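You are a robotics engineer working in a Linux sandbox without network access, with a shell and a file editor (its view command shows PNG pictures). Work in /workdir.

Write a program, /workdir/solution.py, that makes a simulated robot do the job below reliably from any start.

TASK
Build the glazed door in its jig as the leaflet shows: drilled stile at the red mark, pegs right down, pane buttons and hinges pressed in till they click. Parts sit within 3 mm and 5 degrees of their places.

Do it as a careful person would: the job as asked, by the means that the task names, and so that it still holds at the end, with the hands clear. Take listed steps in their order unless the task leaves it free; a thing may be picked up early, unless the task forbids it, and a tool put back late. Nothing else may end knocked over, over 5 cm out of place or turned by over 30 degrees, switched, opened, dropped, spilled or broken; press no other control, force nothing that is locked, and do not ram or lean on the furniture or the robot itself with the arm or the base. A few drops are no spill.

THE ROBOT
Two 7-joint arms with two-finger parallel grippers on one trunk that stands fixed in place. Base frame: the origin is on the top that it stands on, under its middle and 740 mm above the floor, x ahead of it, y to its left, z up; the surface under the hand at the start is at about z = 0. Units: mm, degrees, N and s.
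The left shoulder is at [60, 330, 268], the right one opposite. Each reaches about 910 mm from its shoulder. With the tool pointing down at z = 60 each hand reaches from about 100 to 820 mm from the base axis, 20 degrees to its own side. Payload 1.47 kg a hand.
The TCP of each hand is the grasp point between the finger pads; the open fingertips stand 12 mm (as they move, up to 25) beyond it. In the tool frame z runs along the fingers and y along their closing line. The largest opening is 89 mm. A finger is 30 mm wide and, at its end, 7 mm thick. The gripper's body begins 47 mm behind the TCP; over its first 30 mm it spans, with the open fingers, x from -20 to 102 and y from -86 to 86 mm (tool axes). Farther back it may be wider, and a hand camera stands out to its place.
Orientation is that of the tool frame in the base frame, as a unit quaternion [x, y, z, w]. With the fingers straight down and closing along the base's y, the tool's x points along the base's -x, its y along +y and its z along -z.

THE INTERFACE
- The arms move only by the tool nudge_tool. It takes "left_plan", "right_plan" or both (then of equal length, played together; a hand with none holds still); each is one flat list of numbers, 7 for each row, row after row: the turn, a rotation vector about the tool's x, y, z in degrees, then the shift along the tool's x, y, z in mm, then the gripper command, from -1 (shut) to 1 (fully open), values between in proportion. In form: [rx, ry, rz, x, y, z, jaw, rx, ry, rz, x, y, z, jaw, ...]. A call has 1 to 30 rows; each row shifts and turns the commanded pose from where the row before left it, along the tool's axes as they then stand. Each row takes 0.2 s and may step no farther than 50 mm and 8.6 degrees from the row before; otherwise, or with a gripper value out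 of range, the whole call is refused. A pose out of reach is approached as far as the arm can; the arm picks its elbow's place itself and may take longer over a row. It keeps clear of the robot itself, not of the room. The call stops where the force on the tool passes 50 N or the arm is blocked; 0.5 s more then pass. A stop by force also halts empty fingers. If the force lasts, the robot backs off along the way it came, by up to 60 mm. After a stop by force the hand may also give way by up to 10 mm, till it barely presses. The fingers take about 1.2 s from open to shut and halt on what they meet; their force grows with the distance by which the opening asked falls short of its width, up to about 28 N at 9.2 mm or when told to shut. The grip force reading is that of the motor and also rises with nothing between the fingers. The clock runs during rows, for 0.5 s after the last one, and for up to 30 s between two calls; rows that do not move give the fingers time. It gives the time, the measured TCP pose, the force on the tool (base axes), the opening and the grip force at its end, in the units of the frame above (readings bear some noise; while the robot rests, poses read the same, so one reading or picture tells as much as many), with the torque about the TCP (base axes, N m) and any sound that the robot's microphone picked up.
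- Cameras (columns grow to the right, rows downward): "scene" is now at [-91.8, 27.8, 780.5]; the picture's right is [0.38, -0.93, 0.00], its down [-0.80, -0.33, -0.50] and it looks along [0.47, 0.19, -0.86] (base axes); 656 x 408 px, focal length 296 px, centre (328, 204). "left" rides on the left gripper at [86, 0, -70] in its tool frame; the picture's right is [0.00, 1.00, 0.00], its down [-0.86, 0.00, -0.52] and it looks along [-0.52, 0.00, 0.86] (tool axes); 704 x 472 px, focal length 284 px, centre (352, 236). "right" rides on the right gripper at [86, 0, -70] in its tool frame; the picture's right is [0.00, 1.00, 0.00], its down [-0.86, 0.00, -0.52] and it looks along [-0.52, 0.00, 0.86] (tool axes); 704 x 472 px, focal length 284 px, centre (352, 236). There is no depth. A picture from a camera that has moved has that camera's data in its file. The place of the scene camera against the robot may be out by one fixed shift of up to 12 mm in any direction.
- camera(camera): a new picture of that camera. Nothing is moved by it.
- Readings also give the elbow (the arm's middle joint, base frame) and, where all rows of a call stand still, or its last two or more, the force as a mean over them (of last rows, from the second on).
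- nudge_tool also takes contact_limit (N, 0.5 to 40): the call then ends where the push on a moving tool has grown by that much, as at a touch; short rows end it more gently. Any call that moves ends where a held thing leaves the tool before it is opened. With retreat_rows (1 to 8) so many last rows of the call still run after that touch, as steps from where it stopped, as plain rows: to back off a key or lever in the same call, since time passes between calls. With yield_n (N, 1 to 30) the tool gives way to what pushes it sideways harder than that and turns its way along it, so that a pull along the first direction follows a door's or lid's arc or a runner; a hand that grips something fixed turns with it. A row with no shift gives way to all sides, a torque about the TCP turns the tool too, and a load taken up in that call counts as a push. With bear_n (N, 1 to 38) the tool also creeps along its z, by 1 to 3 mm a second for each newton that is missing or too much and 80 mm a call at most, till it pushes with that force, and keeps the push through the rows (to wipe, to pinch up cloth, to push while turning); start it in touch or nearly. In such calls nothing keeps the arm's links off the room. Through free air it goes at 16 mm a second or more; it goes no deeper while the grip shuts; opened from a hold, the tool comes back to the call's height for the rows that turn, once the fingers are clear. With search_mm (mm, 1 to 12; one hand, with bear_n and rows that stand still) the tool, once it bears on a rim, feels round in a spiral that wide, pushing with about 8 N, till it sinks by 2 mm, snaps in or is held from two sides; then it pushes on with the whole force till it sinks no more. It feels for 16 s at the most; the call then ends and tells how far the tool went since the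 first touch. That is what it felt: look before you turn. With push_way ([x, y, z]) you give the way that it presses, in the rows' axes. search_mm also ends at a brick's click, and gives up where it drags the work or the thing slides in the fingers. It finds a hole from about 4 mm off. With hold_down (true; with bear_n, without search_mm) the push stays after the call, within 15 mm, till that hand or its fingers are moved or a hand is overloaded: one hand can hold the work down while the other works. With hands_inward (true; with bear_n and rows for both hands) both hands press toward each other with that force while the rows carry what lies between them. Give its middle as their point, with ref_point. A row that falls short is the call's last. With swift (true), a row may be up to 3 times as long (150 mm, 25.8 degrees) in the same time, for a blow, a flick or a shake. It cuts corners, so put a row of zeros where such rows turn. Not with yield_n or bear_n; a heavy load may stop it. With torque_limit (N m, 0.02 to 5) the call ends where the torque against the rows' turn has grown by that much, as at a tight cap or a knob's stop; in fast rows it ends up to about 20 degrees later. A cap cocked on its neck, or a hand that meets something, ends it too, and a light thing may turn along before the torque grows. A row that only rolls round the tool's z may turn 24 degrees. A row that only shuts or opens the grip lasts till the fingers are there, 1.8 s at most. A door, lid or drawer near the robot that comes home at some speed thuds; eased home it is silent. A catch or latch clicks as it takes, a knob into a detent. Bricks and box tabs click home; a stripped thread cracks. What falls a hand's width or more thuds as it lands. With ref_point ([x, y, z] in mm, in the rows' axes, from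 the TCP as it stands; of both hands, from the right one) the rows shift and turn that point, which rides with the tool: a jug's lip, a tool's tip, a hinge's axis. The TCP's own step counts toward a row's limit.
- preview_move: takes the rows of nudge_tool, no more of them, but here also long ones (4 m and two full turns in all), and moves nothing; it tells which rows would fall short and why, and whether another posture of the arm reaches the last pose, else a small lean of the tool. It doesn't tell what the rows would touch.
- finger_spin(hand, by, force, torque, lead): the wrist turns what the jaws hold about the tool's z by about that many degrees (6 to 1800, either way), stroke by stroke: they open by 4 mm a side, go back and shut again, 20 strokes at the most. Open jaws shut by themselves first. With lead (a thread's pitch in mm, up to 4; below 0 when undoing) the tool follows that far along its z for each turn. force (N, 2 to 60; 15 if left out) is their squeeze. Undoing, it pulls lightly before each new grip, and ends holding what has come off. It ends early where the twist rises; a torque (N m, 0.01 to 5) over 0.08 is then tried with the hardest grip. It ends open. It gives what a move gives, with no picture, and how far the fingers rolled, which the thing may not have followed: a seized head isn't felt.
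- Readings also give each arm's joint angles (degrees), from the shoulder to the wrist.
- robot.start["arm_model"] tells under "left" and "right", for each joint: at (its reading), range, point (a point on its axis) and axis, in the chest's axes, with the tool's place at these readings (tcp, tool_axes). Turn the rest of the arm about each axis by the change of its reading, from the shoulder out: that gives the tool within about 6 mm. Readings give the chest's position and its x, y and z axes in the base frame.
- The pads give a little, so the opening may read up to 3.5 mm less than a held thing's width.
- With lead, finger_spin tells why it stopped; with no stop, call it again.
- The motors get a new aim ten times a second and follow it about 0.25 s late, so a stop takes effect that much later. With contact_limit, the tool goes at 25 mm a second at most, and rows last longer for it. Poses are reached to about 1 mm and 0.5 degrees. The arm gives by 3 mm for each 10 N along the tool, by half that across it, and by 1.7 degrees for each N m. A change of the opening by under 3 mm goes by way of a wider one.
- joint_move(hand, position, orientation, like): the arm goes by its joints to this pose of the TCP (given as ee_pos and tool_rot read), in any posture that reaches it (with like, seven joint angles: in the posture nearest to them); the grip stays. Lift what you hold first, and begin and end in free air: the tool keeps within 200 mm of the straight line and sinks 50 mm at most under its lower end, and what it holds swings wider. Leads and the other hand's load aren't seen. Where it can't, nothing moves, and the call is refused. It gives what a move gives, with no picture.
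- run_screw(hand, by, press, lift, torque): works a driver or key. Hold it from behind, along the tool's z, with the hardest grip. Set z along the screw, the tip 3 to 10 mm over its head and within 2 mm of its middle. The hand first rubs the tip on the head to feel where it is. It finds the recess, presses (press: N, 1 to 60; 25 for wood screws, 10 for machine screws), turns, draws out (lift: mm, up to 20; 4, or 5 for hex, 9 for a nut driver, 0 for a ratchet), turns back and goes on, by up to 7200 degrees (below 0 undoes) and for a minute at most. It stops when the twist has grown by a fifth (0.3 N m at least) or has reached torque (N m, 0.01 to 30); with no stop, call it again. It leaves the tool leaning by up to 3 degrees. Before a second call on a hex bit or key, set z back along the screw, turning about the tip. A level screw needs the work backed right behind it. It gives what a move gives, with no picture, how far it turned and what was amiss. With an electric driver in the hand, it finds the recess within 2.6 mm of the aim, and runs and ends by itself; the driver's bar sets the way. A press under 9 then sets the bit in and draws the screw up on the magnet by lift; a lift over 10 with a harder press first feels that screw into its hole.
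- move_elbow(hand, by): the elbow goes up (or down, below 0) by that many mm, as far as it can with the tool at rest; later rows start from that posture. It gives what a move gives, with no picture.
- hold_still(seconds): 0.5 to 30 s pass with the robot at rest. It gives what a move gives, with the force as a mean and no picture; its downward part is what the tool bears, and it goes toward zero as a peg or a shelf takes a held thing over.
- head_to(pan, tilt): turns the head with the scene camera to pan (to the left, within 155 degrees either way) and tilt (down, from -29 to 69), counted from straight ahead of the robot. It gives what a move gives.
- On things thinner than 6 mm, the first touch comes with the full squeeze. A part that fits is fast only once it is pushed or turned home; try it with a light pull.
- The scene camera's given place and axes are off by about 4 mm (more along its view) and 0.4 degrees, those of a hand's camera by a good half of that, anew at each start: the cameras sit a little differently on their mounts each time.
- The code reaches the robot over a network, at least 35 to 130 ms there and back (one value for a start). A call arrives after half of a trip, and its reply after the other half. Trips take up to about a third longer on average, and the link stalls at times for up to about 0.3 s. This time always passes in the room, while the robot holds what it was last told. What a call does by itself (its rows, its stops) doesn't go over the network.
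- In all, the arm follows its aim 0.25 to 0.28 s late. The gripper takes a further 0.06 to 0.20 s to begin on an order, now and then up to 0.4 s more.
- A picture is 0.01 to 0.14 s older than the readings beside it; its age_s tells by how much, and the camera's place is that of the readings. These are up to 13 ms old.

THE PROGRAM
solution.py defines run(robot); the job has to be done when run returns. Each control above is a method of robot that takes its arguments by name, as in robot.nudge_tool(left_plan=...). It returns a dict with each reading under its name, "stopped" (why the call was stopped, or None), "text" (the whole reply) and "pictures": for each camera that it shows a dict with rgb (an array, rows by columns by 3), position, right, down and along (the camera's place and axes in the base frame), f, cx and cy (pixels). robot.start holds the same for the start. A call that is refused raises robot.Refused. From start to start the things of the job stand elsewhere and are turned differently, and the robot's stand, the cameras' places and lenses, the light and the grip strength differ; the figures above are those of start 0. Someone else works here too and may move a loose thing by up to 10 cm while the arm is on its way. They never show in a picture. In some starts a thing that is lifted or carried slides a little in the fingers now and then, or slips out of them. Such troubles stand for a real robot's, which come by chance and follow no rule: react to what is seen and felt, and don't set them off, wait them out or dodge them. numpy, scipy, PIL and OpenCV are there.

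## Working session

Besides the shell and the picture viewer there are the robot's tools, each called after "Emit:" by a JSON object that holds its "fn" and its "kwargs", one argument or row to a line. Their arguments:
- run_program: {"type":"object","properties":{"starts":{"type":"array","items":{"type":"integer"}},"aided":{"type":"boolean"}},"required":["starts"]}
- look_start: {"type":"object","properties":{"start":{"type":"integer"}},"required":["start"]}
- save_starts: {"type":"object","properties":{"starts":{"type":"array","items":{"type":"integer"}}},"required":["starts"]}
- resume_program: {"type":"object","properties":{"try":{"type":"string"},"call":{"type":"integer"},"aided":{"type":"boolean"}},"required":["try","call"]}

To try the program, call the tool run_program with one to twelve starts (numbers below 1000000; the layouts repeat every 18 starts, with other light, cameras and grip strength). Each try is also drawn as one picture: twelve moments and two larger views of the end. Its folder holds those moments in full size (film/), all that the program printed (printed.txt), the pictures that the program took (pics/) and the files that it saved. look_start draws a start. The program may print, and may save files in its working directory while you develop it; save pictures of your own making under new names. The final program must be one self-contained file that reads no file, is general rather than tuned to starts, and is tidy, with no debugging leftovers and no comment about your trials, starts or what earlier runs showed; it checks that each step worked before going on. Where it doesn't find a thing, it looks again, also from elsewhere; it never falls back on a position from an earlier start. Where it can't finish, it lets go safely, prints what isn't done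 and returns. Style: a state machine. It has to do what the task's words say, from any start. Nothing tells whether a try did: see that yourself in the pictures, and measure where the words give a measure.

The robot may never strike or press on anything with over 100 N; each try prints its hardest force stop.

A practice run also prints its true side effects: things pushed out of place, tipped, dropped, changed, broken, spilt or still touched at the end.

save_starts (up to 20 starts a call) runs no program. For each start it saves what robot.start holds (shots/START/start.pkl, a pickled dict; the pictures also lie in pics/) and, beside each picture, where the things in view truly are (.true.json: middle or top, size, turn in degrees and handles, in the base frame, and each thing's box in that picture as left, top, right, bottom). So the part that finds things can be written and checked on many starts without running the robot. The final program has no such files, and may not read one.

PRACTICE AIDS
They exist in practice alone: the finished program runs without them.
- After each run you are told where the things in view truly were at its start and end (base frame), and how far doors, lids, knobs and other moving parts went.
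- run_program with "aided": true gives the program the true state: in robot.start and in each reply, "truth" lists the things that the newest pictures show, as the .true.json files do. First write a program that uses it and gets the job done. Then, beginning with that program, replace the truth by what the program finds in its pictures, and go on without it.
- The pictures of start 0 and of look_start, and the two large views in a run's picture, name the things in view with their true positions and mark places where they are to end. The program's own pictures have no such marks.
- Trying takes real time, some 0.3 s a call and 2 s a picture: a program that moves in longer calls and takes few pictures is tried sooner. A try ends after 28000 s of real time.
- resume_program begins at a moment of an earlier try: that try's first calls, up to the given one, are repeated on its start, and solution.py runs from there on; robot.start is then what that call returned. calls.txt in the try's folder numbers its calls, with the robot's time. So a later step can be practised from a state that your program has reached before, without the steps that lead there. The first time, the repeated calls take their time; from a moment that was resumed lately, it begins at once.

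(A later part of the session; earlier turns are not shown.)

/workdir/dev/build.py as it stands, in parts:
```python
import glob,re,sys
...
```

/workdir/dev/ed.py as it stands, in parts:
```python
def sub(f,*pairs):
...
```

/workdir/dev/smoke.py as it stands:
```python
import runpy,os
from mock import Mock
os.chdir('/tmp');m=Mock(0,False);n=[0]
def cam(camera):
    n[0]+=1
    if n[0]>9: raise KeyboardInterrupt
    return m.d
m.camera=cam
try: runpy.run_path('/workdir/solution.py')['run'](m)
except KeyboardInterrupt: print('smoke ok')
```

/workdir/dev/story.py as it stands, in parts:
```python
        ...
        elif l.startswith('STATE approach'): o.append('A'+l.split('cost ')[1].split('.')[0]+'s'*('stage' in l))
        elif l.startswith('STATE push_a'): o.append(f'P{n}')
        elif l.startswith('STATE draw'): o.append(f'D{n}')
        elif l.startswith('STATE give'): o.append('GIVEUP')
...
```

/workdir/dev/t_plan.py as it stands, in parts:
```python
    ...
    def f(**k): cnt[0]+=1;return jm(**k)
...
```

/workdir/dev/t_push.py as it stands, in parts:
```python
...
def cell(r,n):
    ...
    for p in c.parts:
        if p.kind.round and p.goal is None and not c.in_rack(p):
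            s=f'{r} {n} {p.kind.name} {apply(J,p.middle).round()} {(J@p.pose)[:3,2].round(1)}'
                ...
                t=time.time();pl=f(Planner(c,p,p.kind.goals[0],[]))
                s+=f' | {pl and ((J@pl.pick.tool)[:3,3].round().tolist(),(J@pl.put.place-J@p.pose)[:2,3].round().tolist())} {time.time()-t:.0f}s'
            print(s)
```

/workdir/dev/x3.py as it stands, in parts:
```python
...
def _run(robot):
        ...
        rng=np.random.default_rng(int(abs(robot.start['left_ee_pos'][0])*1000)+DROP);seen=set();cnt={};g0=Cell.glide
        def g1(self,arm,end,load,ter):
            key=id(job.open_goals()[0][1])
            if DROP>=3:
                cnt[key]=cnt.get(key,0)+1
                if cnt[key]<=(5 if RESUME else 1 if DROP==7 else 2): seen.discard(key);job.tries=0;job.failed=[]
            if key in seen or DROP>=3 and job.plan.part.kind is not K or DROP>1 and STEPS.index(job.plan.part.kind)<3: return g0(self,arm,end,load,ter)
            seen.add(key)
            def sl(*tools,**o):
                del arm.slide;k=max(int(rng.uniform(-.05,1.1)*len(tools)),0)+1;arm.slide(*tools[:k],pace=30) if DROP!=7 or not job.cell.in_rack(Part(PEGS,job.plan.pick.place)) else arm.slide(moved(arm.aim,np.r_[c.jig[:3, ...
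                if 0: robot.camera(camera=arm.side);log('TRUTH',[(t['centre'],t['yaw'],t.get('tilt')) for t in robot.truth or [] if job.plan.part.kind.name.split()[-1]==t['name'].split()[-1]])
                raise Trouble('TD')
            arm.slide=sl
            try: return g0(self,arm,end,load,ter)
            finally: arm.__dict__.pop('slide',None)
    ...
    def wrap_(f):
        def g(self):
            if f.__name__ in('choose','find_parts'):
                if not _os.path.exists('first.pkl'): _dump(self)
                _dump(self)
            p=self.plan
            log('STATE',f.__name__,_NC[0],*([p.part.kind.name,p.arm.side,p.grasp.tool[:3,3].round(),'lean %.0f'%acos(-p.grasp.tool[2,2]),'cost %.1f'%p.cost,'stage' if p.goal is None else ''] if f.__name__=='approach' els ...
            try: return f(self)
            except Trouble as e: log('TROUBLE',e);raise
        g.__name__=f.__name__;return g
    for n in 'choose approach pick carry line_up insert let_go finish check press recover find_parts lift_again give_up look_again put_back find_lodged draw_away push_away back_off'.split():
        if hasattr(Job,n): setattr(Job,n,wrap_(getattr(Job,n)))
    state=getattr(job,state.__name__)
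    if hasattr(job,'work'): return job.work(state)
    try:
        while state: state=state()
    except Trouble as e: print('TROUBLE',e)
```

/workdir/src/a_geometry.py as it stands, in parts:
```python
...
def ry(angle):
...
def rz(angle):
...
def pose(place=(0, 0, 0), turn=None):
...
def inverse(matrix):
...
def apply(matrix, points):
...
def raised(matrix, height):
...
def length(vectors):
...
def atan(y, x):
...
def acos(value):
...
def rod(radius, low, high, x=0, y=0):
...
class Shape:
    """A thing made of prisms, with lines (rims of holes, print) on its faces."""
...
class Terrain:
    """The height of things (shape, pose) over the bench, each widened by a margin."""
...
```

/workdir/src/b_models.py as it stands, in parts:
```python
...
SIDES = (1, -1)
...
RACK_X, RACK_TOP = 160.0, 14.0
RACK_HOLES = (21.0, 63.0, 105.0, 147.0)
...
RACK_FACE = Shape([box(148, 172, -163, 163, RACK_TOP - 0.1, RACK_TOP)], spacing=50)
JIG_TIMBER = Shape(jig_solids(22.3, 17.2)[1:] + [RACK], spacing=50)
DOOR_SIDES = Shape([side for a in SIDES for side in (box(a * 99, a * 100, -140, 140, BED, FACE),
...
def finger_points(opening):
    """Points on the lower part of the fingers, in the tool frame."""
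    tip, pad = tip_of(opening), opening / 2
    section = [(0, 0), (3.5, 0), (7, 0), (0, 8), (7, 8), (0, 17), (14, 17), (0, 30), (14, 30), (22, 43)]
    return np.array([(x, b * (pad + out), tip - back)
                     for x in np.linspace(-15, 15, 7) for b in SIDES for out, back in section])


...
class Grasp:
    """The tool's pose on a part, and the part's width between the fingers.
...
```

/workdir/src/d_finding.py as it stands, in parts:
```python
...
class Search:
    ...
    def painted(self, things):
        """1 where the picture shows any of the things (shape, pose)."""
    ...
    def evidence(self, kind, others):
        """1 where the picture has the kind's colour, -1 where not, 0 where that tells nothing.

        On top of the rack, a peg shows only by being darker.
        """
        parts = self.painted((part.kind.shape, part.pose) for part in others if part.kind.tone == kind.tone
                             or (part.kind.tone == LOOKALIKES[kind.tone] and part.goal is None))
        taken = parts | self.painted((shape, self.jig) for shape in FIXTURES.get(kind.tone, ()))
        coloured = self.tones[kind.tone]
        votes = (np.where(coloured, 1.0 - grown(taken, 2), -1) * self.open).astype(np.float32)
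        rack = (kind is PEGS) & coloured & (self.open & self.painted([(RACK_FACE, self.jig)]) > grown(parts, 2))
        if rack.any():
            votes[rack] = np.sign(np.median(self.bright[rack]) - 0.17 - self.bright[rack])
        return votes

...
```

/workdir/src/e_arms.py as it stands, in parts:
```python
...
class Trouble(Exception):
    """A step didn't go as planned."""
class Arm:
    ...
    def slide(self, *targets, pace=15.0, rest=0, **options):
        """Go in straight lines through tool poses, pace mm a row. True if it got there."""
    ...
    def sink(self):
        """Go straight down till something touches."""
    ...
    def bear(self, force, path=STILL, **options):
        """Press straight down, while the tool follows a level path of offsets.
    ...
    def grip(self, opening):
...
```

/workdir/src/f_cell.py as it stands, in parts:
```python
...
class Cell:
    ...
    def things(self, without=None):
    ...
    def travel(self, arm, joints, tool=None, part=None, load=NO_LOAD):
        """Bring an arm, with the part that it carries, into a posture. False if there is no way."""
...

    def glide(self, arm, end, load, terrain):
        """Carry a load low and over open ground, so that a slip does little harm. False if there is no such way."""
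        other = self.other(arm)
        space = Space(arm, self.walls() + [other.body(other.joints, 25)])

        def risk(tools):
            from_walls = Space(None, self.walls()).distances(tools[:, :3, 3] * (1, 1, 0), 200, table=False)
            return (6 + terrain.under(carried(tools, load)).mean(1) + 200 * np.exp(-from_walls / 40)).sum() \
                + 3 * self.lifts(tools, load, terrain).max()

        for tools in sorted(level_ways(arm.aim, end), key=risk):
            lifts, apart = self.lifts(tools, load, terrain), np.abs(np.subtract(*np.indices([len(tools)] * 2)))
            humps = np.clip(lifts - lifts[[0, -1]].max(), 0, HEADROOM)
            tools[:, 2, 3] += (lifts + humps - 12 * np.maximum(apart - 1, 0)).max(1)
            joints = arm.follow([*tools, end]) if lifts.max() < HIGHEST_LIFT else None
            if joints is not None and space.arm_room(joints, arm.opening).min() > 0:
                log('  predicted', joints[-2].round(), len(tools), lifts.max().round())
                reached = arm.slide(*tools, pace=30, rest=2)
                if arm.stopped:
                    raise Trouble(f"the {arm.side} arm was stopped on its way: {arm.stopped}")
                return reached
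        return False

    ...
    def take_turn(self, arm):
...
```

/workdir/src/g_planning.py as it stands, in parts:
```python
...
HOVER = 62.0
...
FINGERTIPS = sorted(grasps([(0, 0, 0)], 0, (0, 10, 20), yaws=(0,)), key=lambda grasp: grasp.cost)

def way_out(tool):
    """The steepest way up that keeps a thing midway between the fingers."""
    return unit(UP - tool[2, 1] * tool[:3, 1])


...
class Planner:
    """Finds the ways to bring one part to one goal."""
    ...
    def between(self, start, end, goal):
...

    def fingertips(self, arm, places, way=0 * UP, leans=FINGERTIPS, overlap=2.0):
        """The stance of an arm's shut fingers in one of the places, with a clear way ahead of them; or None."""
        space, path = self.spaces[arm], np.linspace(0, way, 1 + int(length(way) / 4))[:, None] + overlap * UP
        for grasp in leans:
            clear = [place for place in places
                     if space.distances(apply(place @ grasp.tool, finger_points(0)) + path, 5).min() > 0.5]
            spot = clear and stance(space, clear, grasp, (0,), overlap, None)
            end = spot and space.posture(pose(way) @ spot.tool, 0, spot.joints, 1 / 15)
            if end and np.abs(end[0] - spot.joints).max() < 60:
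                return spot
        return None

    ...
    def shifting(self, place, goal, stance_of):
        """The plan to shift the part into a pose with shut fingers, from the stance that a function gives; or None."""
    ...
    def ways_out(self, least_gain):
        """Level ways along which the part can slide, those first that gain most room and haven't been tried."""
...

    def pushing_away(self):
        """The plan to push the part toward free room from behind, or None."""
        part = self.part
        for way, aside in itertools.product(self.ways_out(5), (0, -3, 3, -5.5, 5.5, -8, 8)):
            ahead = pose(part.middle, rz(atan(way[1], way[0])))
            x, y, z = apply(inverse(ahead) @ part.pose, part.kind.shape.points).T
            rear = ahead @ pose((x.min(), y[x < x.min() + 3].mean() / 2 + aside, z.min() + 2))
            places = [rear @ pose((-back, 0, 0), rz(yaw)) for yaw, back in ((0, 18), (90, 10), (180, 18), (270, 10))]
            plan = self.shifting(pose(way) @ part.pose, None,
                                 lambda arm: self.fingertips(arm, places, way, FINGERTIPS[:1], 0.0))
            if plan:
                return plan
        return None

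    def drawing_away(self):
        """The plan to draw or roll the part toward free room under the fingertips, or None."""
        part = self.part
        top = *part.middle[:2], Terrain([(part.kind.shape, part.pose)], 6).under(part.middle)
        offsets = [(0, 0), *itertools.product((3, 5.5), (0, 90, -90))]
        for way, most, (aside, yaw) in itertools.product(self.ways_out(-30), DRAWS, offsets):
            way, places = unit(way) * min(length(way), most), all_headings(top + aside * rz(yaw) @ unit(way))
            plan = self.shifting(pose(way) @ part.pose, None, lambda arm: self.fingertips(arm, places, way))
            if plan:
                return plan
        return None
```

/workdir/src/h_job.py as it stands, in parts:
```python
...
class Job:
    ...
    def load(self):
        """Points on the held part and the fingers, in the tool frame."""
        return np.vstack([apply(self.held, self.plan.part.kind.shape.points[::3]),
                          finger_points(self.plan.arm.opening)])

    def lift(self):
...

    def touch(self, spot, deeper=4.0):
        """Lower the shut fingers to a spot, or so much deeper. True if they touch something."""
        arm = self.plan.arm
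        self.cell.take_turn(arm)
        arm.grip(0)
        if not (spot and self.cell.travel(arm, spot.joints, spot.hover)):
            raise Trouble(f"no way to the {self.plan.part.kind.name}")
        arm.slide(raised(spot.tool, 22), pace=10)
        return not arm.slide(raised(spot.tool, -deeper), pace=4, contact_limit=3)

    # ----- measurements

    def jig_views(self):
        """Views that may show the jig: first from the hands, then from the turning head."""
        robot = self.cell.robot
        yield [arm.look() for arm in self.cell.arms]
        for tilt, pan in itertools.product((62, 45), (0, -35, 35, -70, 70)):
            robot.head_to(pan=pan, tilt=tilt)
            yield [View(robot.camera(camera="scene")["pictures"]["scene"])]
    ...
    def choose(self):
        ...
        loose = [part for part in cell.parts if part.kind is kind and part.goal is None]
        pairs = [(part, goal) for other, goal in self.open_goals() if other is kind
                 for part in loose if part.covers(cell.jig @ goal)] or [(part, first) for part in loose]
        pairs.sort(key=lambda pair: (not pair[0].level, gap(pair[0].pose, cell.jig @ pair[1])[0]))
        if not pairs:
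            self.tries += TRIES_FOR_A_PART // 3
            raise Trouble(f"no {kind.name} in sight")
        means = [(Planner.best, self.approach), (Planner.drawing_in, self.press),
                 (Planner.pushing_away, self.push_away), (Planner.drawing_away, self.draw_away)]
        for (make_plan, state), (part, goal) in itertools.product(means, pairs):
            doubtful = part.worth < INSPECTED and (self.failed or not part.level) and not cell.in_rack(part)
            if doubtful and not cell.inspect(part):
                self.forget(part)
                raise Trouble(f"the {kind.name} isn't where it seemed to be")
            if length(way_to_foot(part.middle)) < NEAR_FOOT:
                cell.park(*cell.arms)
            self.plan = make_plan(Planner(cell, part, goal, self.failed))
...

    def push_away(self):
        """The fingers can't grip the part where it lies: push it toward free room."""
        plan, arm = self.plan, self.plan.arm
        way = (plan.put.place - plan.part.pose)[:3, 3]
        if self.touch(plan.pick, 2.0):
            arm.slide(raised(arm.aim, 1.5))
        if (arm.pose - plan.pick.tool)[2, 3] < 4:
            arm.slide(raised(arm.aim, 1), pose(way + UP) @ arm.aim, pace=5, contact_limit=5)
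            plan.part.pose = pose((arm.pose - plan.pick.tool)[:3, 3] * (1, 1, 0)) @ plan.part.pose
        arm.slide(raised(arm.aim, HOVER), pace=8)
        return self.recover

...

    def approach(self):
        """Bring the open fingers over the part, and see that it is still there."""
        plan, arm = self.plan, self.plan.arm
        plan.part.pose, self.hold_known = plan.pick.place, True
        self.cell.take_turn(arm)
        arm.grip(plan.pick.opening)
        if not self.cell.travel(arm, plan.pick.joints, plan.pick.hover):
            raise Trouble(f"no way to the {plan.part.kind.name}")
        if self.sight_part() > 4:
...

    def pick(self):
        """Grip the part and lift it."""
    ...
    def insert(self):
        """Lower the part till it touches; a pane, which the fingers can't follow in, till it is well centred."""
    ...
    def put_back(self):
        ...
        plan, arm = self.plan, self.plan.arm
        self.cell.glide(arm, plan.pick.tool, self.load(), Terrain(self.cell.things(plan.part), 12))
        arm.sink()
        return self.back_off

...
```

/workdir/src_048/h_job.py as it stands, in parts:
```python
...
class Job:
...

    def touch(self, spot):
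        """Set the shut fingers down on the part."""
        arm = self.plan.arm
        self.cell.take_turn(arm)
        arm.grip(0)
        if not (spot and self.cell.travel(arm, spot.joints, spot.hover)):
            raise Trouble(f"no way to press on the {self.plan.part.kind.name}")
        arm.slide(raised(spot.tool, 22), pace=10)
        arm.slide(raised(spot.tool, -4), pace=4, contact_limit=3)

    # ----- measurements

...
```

```bash
cd /workdir && sed -n 40,60p dev/t_plan.py | tail -6 | cut -c1-200; (cd dev; OMP_NUM_THREADS=1 timeout 280 python3 t_plan.py > /tmp/plan_before.txt 2>&1); python3 - <<'E'
import sys;sys.path.insert(0,'dev')
from ed import sub,between
sub('b_models.py','''    return np.array([(x, b * (pad + out), tip - back)
                     for x in np.linspace(-15, 15, 7) for b in SIDES for out, back in section])
''','''    blade = [(x, out, back) for x in np.linspace(-15, 15, 7) for out, back in section]
    rib = [(x, out, 7.8) for x in (-7, 0, 7) for out in (10, 12.4)]
    return np.array([(x, b * (pad + out), tip - back) for b in SIDES for x, out, back in blade + rib])
''','''JIG_TIMBER = ''','''RACK_MOUTHS = Shape([rod(5.5, RACK_TOP - 0.1, RACK_TOP, RACK_X, b * y) for y in RACK_HOLES for b in SIDES], spacing=50)
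JIG_TIMBER = ''')
sub('d_finding.py','''            votes[rack] = np.sign(np.median(self.bright[rack]) - 0.17 - self.bright[rack])
''','''            dark = self.bright < np.median(self.bright[rack]) - 0.17
            votes[rack] = np.where(dark > self.painted([(RACK_MOUTHS, self.jig)]), 1, -1)[rack]
''','On top of the rack, a peg shows only by being darker.','On top of the rack, a peg shows only as a dark patch that is no hole.')
between('g_planning.py','    def pushing_away','    def drawing_away','''    def pushing_away(self):
        """The plan to push the part toward free room from behind, if need be by its top edge; or None."""
        part = self.part
        for way, overlap, aside in itertools.product(self.ways_out(5), (0, 3, 5.3), (0, -3, 3, -5, 5, -7, 7)):
            ahead = pose(part.middle, rz(atan(way[1], way[0])))
            x, y, z = apply(inverse(ahead) @ part.pose, part.kind.shape.points).T
            rear = ahead @ pose((x.min() - 3, y[x < x.min() + 3].mean() / 2 + aside, z.min() + 2))
            plan = self.shifting(pose(way) @ part.pose, None,
                                 lambda arm: self.fingertips(arm, [rear], way, PUSHERS, overlap))
            if plan:
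                return plan
        return None

''')
sub('g_planning.py','''def way_out(tool):''','''def pusher(grasp, yaw):
    """Fingertips turned by a yaw, and set just behind the origin."""
    x, _, z = apply(pose(turn=rz(yaw)) @ grasp.tool, finger_points(0)).T
    return Grasp(pose((-x[z < 9].max(), 0, -z.min()), rz(yaw)) @ grasp.tool, 0)


PUSHERS = [pusher(grasp, yaw) for grasp in FINGERTIPS for yaw in (90, 270, 0, 180)]


def way_out(tool):''','leans=FINGERTIPS','holds=FINGERTIPS','for grasp in leans:','for grasp in holds:')
between('h_job.py','    def push_away','    def approach','''    def shift_away(self):
        """The fingers can't grip the part where it lies: push or draw it toward free room with their tips."""
        plan, arm = self.plan, self.plan.arm
        self.touch(plan.pick)
        arm.bear(3, np.linspace(0, (plan.put.place - plan.part.pose)[:2, 3], 25), contact_limit=12)
        plan.part.pose = pose((arm.pose - plan.pick.tool)[:3, 3] * (1, 1, 0)) @ plan.part.pose
        arm.slide(raised(arm.aim, HOVER), pace=8)
        return self.recover

''')
between('h_job.py','    def touch(self','    # ----- measurements','''    def touch(self, spot):
        """Set the shut fingers down on a spot."""
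        arm = self.plan.arm
        self.cell.take_turn(arm)
        arm.grip(0)
        if not (spot and self.cell.travel(arm, spot.joints, spot.hover)):
            raise Trouble(f"no way to the {self.plan.part.kind.name}")
        arm.slide(raised(spot.tool, 22), pace=10)
        arm.slide(raised(spot.tool, -4), pace=4, contact_limit=3)

''')
sub('h_job.py','(Planner.pushing_away, self.push_away), (Planner.drawing_away, self.draw_away)','(Planner.pushing_away, self.shift_away), (Planner.drawing_away, self.shift_away)',
'''        """Points on the held part and the fingers, in the tool frame."""
        return np.vstack([apply(self.held, self.plan.part.kind.shape.points[::3]),
                          finger_points(self.plan.arm.opening)])
''','''        """Points on the fingers and the held part, in the tool frame; if it can't be made out, it may hang askew."""
        part = apply(self.held, self.plan.part.kind.shape.points[::3])
        tilts = (0,) if self.hold_known else (0, -22, 22)
        return np.vstack([part @ ry(tilt) for tilt in tilts] + [finger_points(self.plan.arm.opening)])
''','Terrain(self.cell.things(plan.part), 12))\n        arm.sink()','Terrain(self.cell.things(plan.part), 12), contact_limit=10)\n        arm.sink()')
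sub('f_cell.py','def glide(self, arm, end, load, terrain):','def glide(self, arm, end, load, terrain, **options):','pace=30, rest=2)','pace=30, rest=2, **options)')
t=open('dev/x3.py').read()
t=t.replace("draw_away push_away","shift_away").replace("def g1(self,arm,end,load,ter):","def g1(self,arm,end,load,ter,**oo):\n            if oo: return g0(self,arm,end,load,ter,**oo)")
t=t.replace("if f.__name__=='approach' else [])","if f.__name__=='approach' else [apply(inverse(c.jig),p.pick.tool[:3,3]).round(),(inverse(c.jig)@(p.put.place-p.part.pose))[:2,3].round(),round(acos(-p.pick.tool[2,2])),'PUSH' if length((apply(p.pick.tool,(0,0,24))-p.part.middle)[:2])>19 else 'DRAW'] if f.__name__=='shift_away' else [])")
open('dev/x3.py','w').write(t)
t=open('dev/story.py').read()
t=t.replace("l.startswith('STATE push_a')","'PUSH' in l").replace("l.startswith('STATE draw')","'DRAW' in l")
open('dev/story.py','w').write(t)
E
(cd dev; OMP_NUM_THREADS=1 timeout 280 python3 t_plan.py > /tmp/plan_after.txt 2>&1); wc -l /tmp/plan_*.txt; diff <(sed 's/ [0-9]*s.*$//' /tmp/plan_before.txt) <(sed 's/ [0-9]*s.*$//' /tmp/plan_after.txt) | cut -c1-260 | head -20
```

```text
                if not c.travel(a,p.put.joints,p.put.hover,part,load[::3]): s+='!CARRY';a.joints=p.put.joints
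            part.pose=p.put.place;part.goal=p.goal
            if p.goal is not None: break
    return s+f' | {cnt[0]} moves {time.time()-T0:.0f}s'
if __name__=='__main__':
    for s in Pool(2).imap(job,[int(a) for a in sys.argv[1:]] or range(18)): print(s,flush=True)
  21 /tmp/plan_after.txt
  21 /tmp/plan_before.txt
  42 total
7c7
< 5: DR l PL l RA l/15 l PE l l l/20 l LO r SH r PA r r r l(19,66) PA l l HI | 25 moves
---
> 5: DR l PL l RA l/15 l PE l l l/20 l LO r SH r PA r r r l(19,66) PA l l HI | 24 moves
```

```bash
cd /workdir/dev && sed -i "s/for r,n in ((.*/for r,n in (('051_start12',373),('051_start12',282),('051_start2',413),('051_start25',460),('051_start25',516),('051_start32',824),('051_start32',977),('050_start7',274),('050_start14',368)):/; s/p.kind.round and/p.kind is PEGS and/; s/(J@pl.pick.tool)\[:3,3\].round().tolist(),/(J@pl.pick.tool)[:3,3].round().tolist(),round(acos(-pl.pick.tool[2,2])),/" t_push.py; OMP_NUM_THREADS=1 timeout 570 python3 t_push.py 2>&1 | sed 's/\.0\b//g' | cut -c1-200 | tail -20
```

```text
051_start12 373 peg [141.  -1.   4.] [-0.  1.  0.] | ([134, -38, 30], 20, [0, 265]) 4s | ([137, -2, 35], 20, [0, 45]) 0s
051_start12 282 peg [141.  -1.   4.] [-0.  1.  0.] | ([134, -38, 30], 20, [0, 265]) 3s | ([137, -2, 35], 20, [0, 45]) 0s
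051_start12 282 peg [178. 167.   4.] [0. 1. 0.] | ([189, 140, 30], 20, [-28, 106]) 2s | ([183, 174, 34], 10, [-12, 43]) 0s
051_start2 413 peg [135. 129.   4.] [ 0.3 -1.   0. ] | ([137, 91, 30], 20, [-0, 130]) 4s | ([138, 133, 35], 20, [-12, 43]) 1s
051_start25 460 peg [138.  -8.  11.] [ 0.7 -0.6  0.4] | None 6s | ([138, -8, 43], 0, [-0, 45]) 0s
051_start25 516 peg [132.  34.   4.] [ 0.6 -0.8  0. ] | ([137, -2, 30], 20, [0, 220]) 2s | ([132, 34, 32], 0, [-0, 45]) 0s
051_start32 824 peg [186.   3.   4.] [ 0.1 -1.   0. ] | ([187, -26, 30], 20, [-0, 285]) 2s | ([186, 3, 32], 0, [-0, 45]) 0s
051_start32 977 peg [188.   9.   4.] [ 0.2 -1.   0. ] | ([186, -20, 30], 20, [-0, 280]) 3s | ([188, 9, 32], 0, [0, 45]) 0s
050_start7 274 peg [126. 133.   4.] [-0.1 -1.  -0. ] | ([131, 96, 29], 20, [0, 105]) 1s | ([130, 133, 35], 20, [0, 45]) 0s
050_start7 274 peg [142.  21.   3.] [ 0. -1. -0.] | None 5s | ([136, 21, 31], 0, [0, 45]) 2s
050_start14 368 peg [ 44. -77.  15.] [-0.3 -1.  -0. ] | None 8s | ([44, -77, 43], 0, [-22, 39]) 0s
```

```bash
cd /workdir && awk 'length>120' src/*.py | grep -v "log("; DROP=7 python3 dev/build.py dev && OMP_NUM_THREADS=1 python3 dev/smoke.py 2>&1 | tail -3
```

```text
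smoke ok
```

Emit:
{"fn": "run_program", "kwargs": {
  "starts": [2,25,12,32]
}}

```text
start 2: the program ran to its end; ended at 1456 s after 841 calls; force stops 0; side effects: none; picture: runs/053_start2/film.png
truly, at the start (base frame, mm): drilled hinge stile middle [274.0, 267.0, 9.0], turned 0.0 degrees; plain stile middle [323.0, 337.0, 9.0], turned 0.0 degrees; door rail middle [251.0, 411.0, 9.0], turned 5.0 degrees; door rail middle [306.0, 580.0, 9.0], turned 120.0 degrees; long glazing bar middle [351.0, -245.0, 9.0], turned -92.0 degrees; short glazing bar middle [402.0, -209.0, 9.0], turned -94.0 degrees; corner peg middle [440.0, 207.0, 21.0], turned -90.0 degrees; frosted pane middle [193.0, -183.0, 16.0], turned -95.0 degrees; corner peg middle [440.0, 165.0, 21.0], turned -90.0 degrees; frosted pane middle [204.0, -314.0, 16.0], turned -83.0 degrees; corner peg middle [440.0, 123.0, 21.0], turned -90.0 degrees; frosted pane middle [280.0, -184.0, 16.0], turned -93.0 degrees; corner peg middle [440.0, 81.0, 21.0], turned -90.0 degrees; frosted pane middle [280.0, -329.0, 16.0], turned -91.0 degrees; pane button middle [440.0, 39.0, 17.0], turned -90.0 degrees; pane button middle [440.0, -3.0, 17.0], turned -90.0 degrees
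truly, at the end (base frame, mm): drilled hinge stile middle [357.0, 60.0, 21.0], turned -90.0 degrees; plain stile middle [203.0, 61.0, 21.0], turned 90.0 degrees; door rail middle [280.0, 177.0, 21.0], turned 0.0 degrees; door rail middle [280.0, -56.0, 21.0], turned 180.0 degrees; long glazing bar middle [351.0, -245.0, 9.0], turned -92.0 degrees; short glazing bar middle [402.0, -209.0, 9.0], turned -94.0 degrees; frosted pane middle [193.0, -183.0, 16.0], turned -95.0 degrees; corner peg middle [200.0, -59.0, 29.0], turned -154.0 degrees; frosted pane middle [204.0, -314.0, 16.0], turned -83.0 degrees; corner peg middle [200.0, 180.0, 29.0], turned -73.0 degrees; frosted pane middle [280.0, -184.0, 16.0], turned -93.0 degrees; frosted pane middle [280.0, -329.0, 16.0], turned -91.0 degrees; pane button middle [440.0, 39.0, 17.0], turned -90.0 degrees; pane button middle [440.0, -3.0, 17.0], turned -90.0 degrees; pane button middle [440.0, -45.0, 17.0], turned -90.0 degrees; pane button middle [440.0, -87.0, 17.0], turned -90.0 degrees

start 25: the program ran to its end; ended at 694 s after 461 calls; force stops 0; side effects: none; picture: runs/053_start25/film.png
truly, at the start (base frame, mm): drilled hinge stile middle [378.0, -159.0, 9.0], turned 45.0 degrees; plain stile middle [318.0, -97.0, 9.0], turned 47.0 degrees; door rail middle [100.0, -91.0, 9.0], turned -149.0 degrees; door rail middle [243.0, -444.0, 9.0], turned 143.0 degrees; long glazing bar middle [784.0, -482.0, 9.0], turned -56.0 degrees; short glazing bar middle [908.0, -353.0, 9.0], turned -178.0 degrees; corner peg middle [518.0, -108.0, 21.0], turned -45.0 degrees; frosted pane middle [623.0, -570.0, 16.0], turned -41.0 degrees; corner peg middle [548.0, -138.0, 21.0], turned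 -45.0 degrees; frosted pane middle [715.0, -659.0, 16.0], turned -44.0 degrees; corner peg middle [578.0, -168.0, 21.0], turned -45.0 degrees; frosted pane middle [679.0, -514.0, 16.0], turned -53.0 degrees; corner peg middle [607.0, -197.0, 21.0], turned -45.0 degrees; frosted pane middle [782.0, -602.0, 16.0], turned -51.0 degrees; pane button middle [621.0, -247.0, 10.0], turned -110.0 degrees; pane button middle [667.0, -257.0, 17.0], turned -45.0 degrees
truly, at the end (base frame, mm): drilled hinge stile middle [564.0, -270.0, 21.0], turned -45.0 degrees; plain stile middle [455.0, -380.0, 21.0], turned 135.0 degrees; door rail middle [592.0, -408.0, 21.0], turned -135.0 degrees; door rail middle [427.0, -242.0, 21.0], turned 45.0 degrees; long glazing bar middle [784.0, -482.0, 9.0], turned -56.0 degrees; short glazing bar middle [908.0, -353.0, 9.0], turned -178.0 degrees; corner peg middle [481.0, -183.0, 29.0], turned -37.0 degrees; frosted pane middle [623.0, -570.0, 16.0], turned -41.0 degrees; corner peg middle [538.0, -467.0, 29.0], turned 11.0 degrees; frosted pane middle [715.0, -659.0, 16.0], turned -44.0 degrees; corner peg middle [650.0, -353.0, 29.0], turned -68.0 degrees; frosted pane middle [679.0, -514.0, 16.0], turned -53.0 degrees; frosted pane middle [782.0, -602.0, 16.0], turned -51.0 degrees; pane button middle [621.0, -247.0, 10.0], turned -110.0 degrees; pane button middle [667.0, -257.0, 17.0], turned -45.0 degrees; pane button middle [696.0, -286.0, 17.0], turned -45.0 degrees

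start 12: the program ran to its end; ended at 736 s after 395 calls; force stops 0; side effects: none; picture: runs/053_start12/film.png
truly, at the start (base frame, mm): drilled hinge stile middle [186.0, 224.0, 9.0], turned -177.0 degrees; plain stile middle [355.0, 296.0, 9.0], turned 0.0 degrees; door rail middle [592.0, 358.0, 9.0], turned 66.0 degrees; door rail middle [261.0, 440.0, 9.0], turned -21.0 degrees; long glazing bar middle [517.0, -249.0, 9.0], turned 8.0 degrees; short glazing bar middle [500.0, -388.0, 9.0], turned -120.0 degrees; corner peg middle [490.0, 157.0, 21.0], turned -90.0 degrees; frosted pane middle [246.0, -236.0, 16.0], turned -90.0 degrees; corner peg middle [490.0, 115.0, 21.0], turned -90.0 degrees; frosted pane middle [245.0, -379.0, 16.0], turned -88.0 degrees; corner peg middle [490.0, 73.0, 21.0], turned -90.0 degrees; frosted pane middle [332.0, -232.0, 16.0], turned -88.0 degrees; corner peg middle [490.0, 31.0, 21.0], turned -90.0 degrees; frosted pane middle [329.0, -371.0, 16.0], turned -90.0 degrees; pane button middle [490.0, -11.0, 17.0], turned -90.0 degrees; pane button middle [490.0, -53.0, 17.0], turned -90.0 degrees
truly, at the end (base frame, mm): drilled hinge stile middle [407.0, 10.0, 21.0], turned -90.0 degrees; plain stile middle [253.0, 10.0, 21.0], turned 90.0 degrees; door rail middle [330.0, -107.0, 21.0], turned -180.0 degrees; door rail middle [330.0, 126.0, 21.0], turned 0.0 degrees; long glazing bar middle [517.0, -249.0, 9.0], turned 8.0 degrees; short glazing bar middle [500.0, -388.0, 9.0], turned -120.0 degrees; corner peg middle [250.0, 130.0, 29.0], turned -72.0 degrees; frosted pane middle [246.0, -236.0, 16.0], turned -90.0 degrees; corner peg middle [410.0, 130.0, 29.0], turned -101.0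 degrees; frosted pane middle [245.0, -379.0, 16.0], turned -88.0 degrees; corner peg middle [410.0, -110.0, 29.0], turned -98.0 degrees; frosted pane middle [332.0, -232.0, 16.0], turned -88.0 degrees; corner peg middle [250.0, -111.0, 29.0], turned -104.0 degrees; frosted pane middle [329.0, -371.0, 16.0], turned -90.0 degrees; pane button middle [490.0, -11.0, 17.0], turned -90.0 degrees; pane button middle [490.0, -53.0, 17.0], turned -90.0 degrees

start 32: the program ran to its end; ended at 1316 s after 905 calls; force stops 0; side effects: none; picture: runs/053_start32/film.png
truly, at the start (base frame, mm): drilled hinge stile middle [366.0, -78.0, 9.0], turned -3.0 degrees; plain stile middle [406.0, -6.0, 9.0], turned -1.0 degrees; door rail middle [305.0, 69.0, 9.0], turned -4.0 degrees; door rail middle [236.0, 178.0, 9.0], turned 164.0 degrees; long glazing bar middle [135.0, -632.0, 9.0], turned 92.0 degrees; short glazing bar middle [450.0, -651.0, 9.0], turned -44.0 degrees; corner peg middle [490.0, -143.0, 21.0], turned -90.0 degrees; frosted pane middle [239.0, -539.0, 16.0], turned -93.0 degrees; corner peg middle [490.0, -185.0, 21.0], turned -90.0 degrees; frosted pane middle [241.0, -671.0, 16.0], turned -90.0 degrees; corner peg middle [490.0, -227.0, 21.0], turned -90.0 degrees; frosted pane middle [330.0, -535.0, 16.0], turned -88.0 degrees; corner peg middle [490.0, -269.0, 21.0], turned -90.0 degrees; frosted pane middle [328.0, -668.0, 16.0], turned -94.0 degrees; pane button middle [490.0, -311.0, 17.0], turned -90.0 degrees; pane button middle [490.0, -353.0, 17.0], turned -90.0 degrees
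truly, at the end (base frame, mm): drilled hinge stile middle [407.0, -290.0, 21.0], turned -90.0 degrees; plain stile middle [253.0, -290.0, 21.0], turned 90.0 degrees; door rail middle [330.0, -173.0, 21.0], turned 0.0 degrees; door rail middle [330.0, -407.0, 21.0], turned -180.0 degrees; long glazing bar middle [135.0, -632.0, 9.0], turned 92.0 degrees; short glazing bar middle [450.0, -651.0, 9.0], turned -44.0 degrees; corner peg middle [410.0, -170.0, 29.0], turned -124.0 degrees; frosted pane middle [239.0, -539.0, 16.0], turned -93.0 degrees; corner peg middle [250.0, -410.0, 29.0], turned 56.0 degrees; frosted pane middle [241.0, -671.0, 16.0], turned -90.0 degrees; frosted pane middle [330.0, -535.0, 16.0], turned -88.0 degrees; corner peg middle [250.0, -170.0, 29.0], turned -34.0 degrees; frosted pane middle [328.0, -668.0, 16.0], turned -94.0 degrees; pane button middle [490.0, -311.0, 17.0], turned -90.0 degrees; pane button middle [490.0, -353.0, 17.0], turned -90.0 degrees; pane button middle [490.0, -395.0, 17.0], turned -90.0 degrees
```

```bash
cd /workdir/dev && python3 story.py 053
```

```text
12 !TD (159,98,32/1) A0 OK
   A0 !TD (126,-3,4/90) A1 OK
   A0 !TD (152,147,31/1) A1 OK
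   P279 (127,23,4/90) P292 (127,30,4/90) P306 (128,31,3/96) P319 (124,42,4/90) A11s !where_it_was (124,42,4/90) A12s !TD (-180,-123,4/90) A7 OK
2 !TD (196,103,24/17) A1 OK
   A0 !TD (152,17,31/0) A0 !where_it_was (151,18,30/1) A2 OK
   A1 !TD (167,69,31/0) A1 OK
   A4 !where_it_was ? ? ? ? (193,103,13/58) D518 ? ? (195,102,8/76) D622 ? ? ? ? (190,108,16/106) A10s !where_it_was (195,103,11/59) D722 (189,116,12/94) A11s !where_it_was (194,115,9/65) P747 (187,180,4/90) P762 (183,190,4/90) P776 (155,297,4/90) A8 !TD (-71,-41,47/0) A2 OK
25 !TD (154,89,18/90) A1 OK
   A0 !TD (131,23,12/55) A1 OK
   A7 !where_it_was (154,89,18/90) A4 !TD (-12,16,29/1) A0 OK
   A7 !where_it_was (154,89,18/90) A8 !TD (-22,-39,16/90) A7 OK
32 !TD ? (197,110,16/54) A0 OK
   A1 !TD ? ? ? ? A2 OK
   A1 !where_it_was A1 !where_it_was ? ? ? ? ? ? ? ? ? ? ? ? ? ? ? ? A10s A9s !TD (77,285,4/90) ? ? ? ? A1 (-74,131,34/90) !isn't_right_down (-74,131,34/90) A7 !where_it_was (-74,131,34/90) A8 OK
   A8 !TD (-86,-112,47/1) A2 OK
```

```bash
cd /workdir && cp -r src src_054 && python3 dev/build.py && wc solution.py && awk 'length>120' solution.py | head && grep -n -i -E "\b(log|dbg|debug|DROP|truth|todo|open\()" solution.py | head -20; python3 -m pyflakes solution.py 2>&1 | head; OMP_NUM_THREADS=1 python3 dev/smoke.py 2>&1 | tail -5
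```

```text
  2257  13834 113160 solution.py
797:    """Each pixel's redness, yellowness and brightness, as logarithms."""
798:    red, green, blue = np.moveaxis(np.log(cv2.GaussianBlur(view.rgb.astype(np.float32), (0, 0), 0.9) + 5), 2, 0)
1581:DROP_ASIDE = 8.0
1692:            overlap = DROP_ASIDE if goal is None else grasp.overlap and grasp.overlap + 2
1750:            found = cheapest(self.stance(arm, grasp, self.resting(clearing, turn), (RELEASE,), DROP_ASIDE)
python3.13: No module named pyflakes
set_up: the left camera's views of the jig don't agree
smoke ok
```

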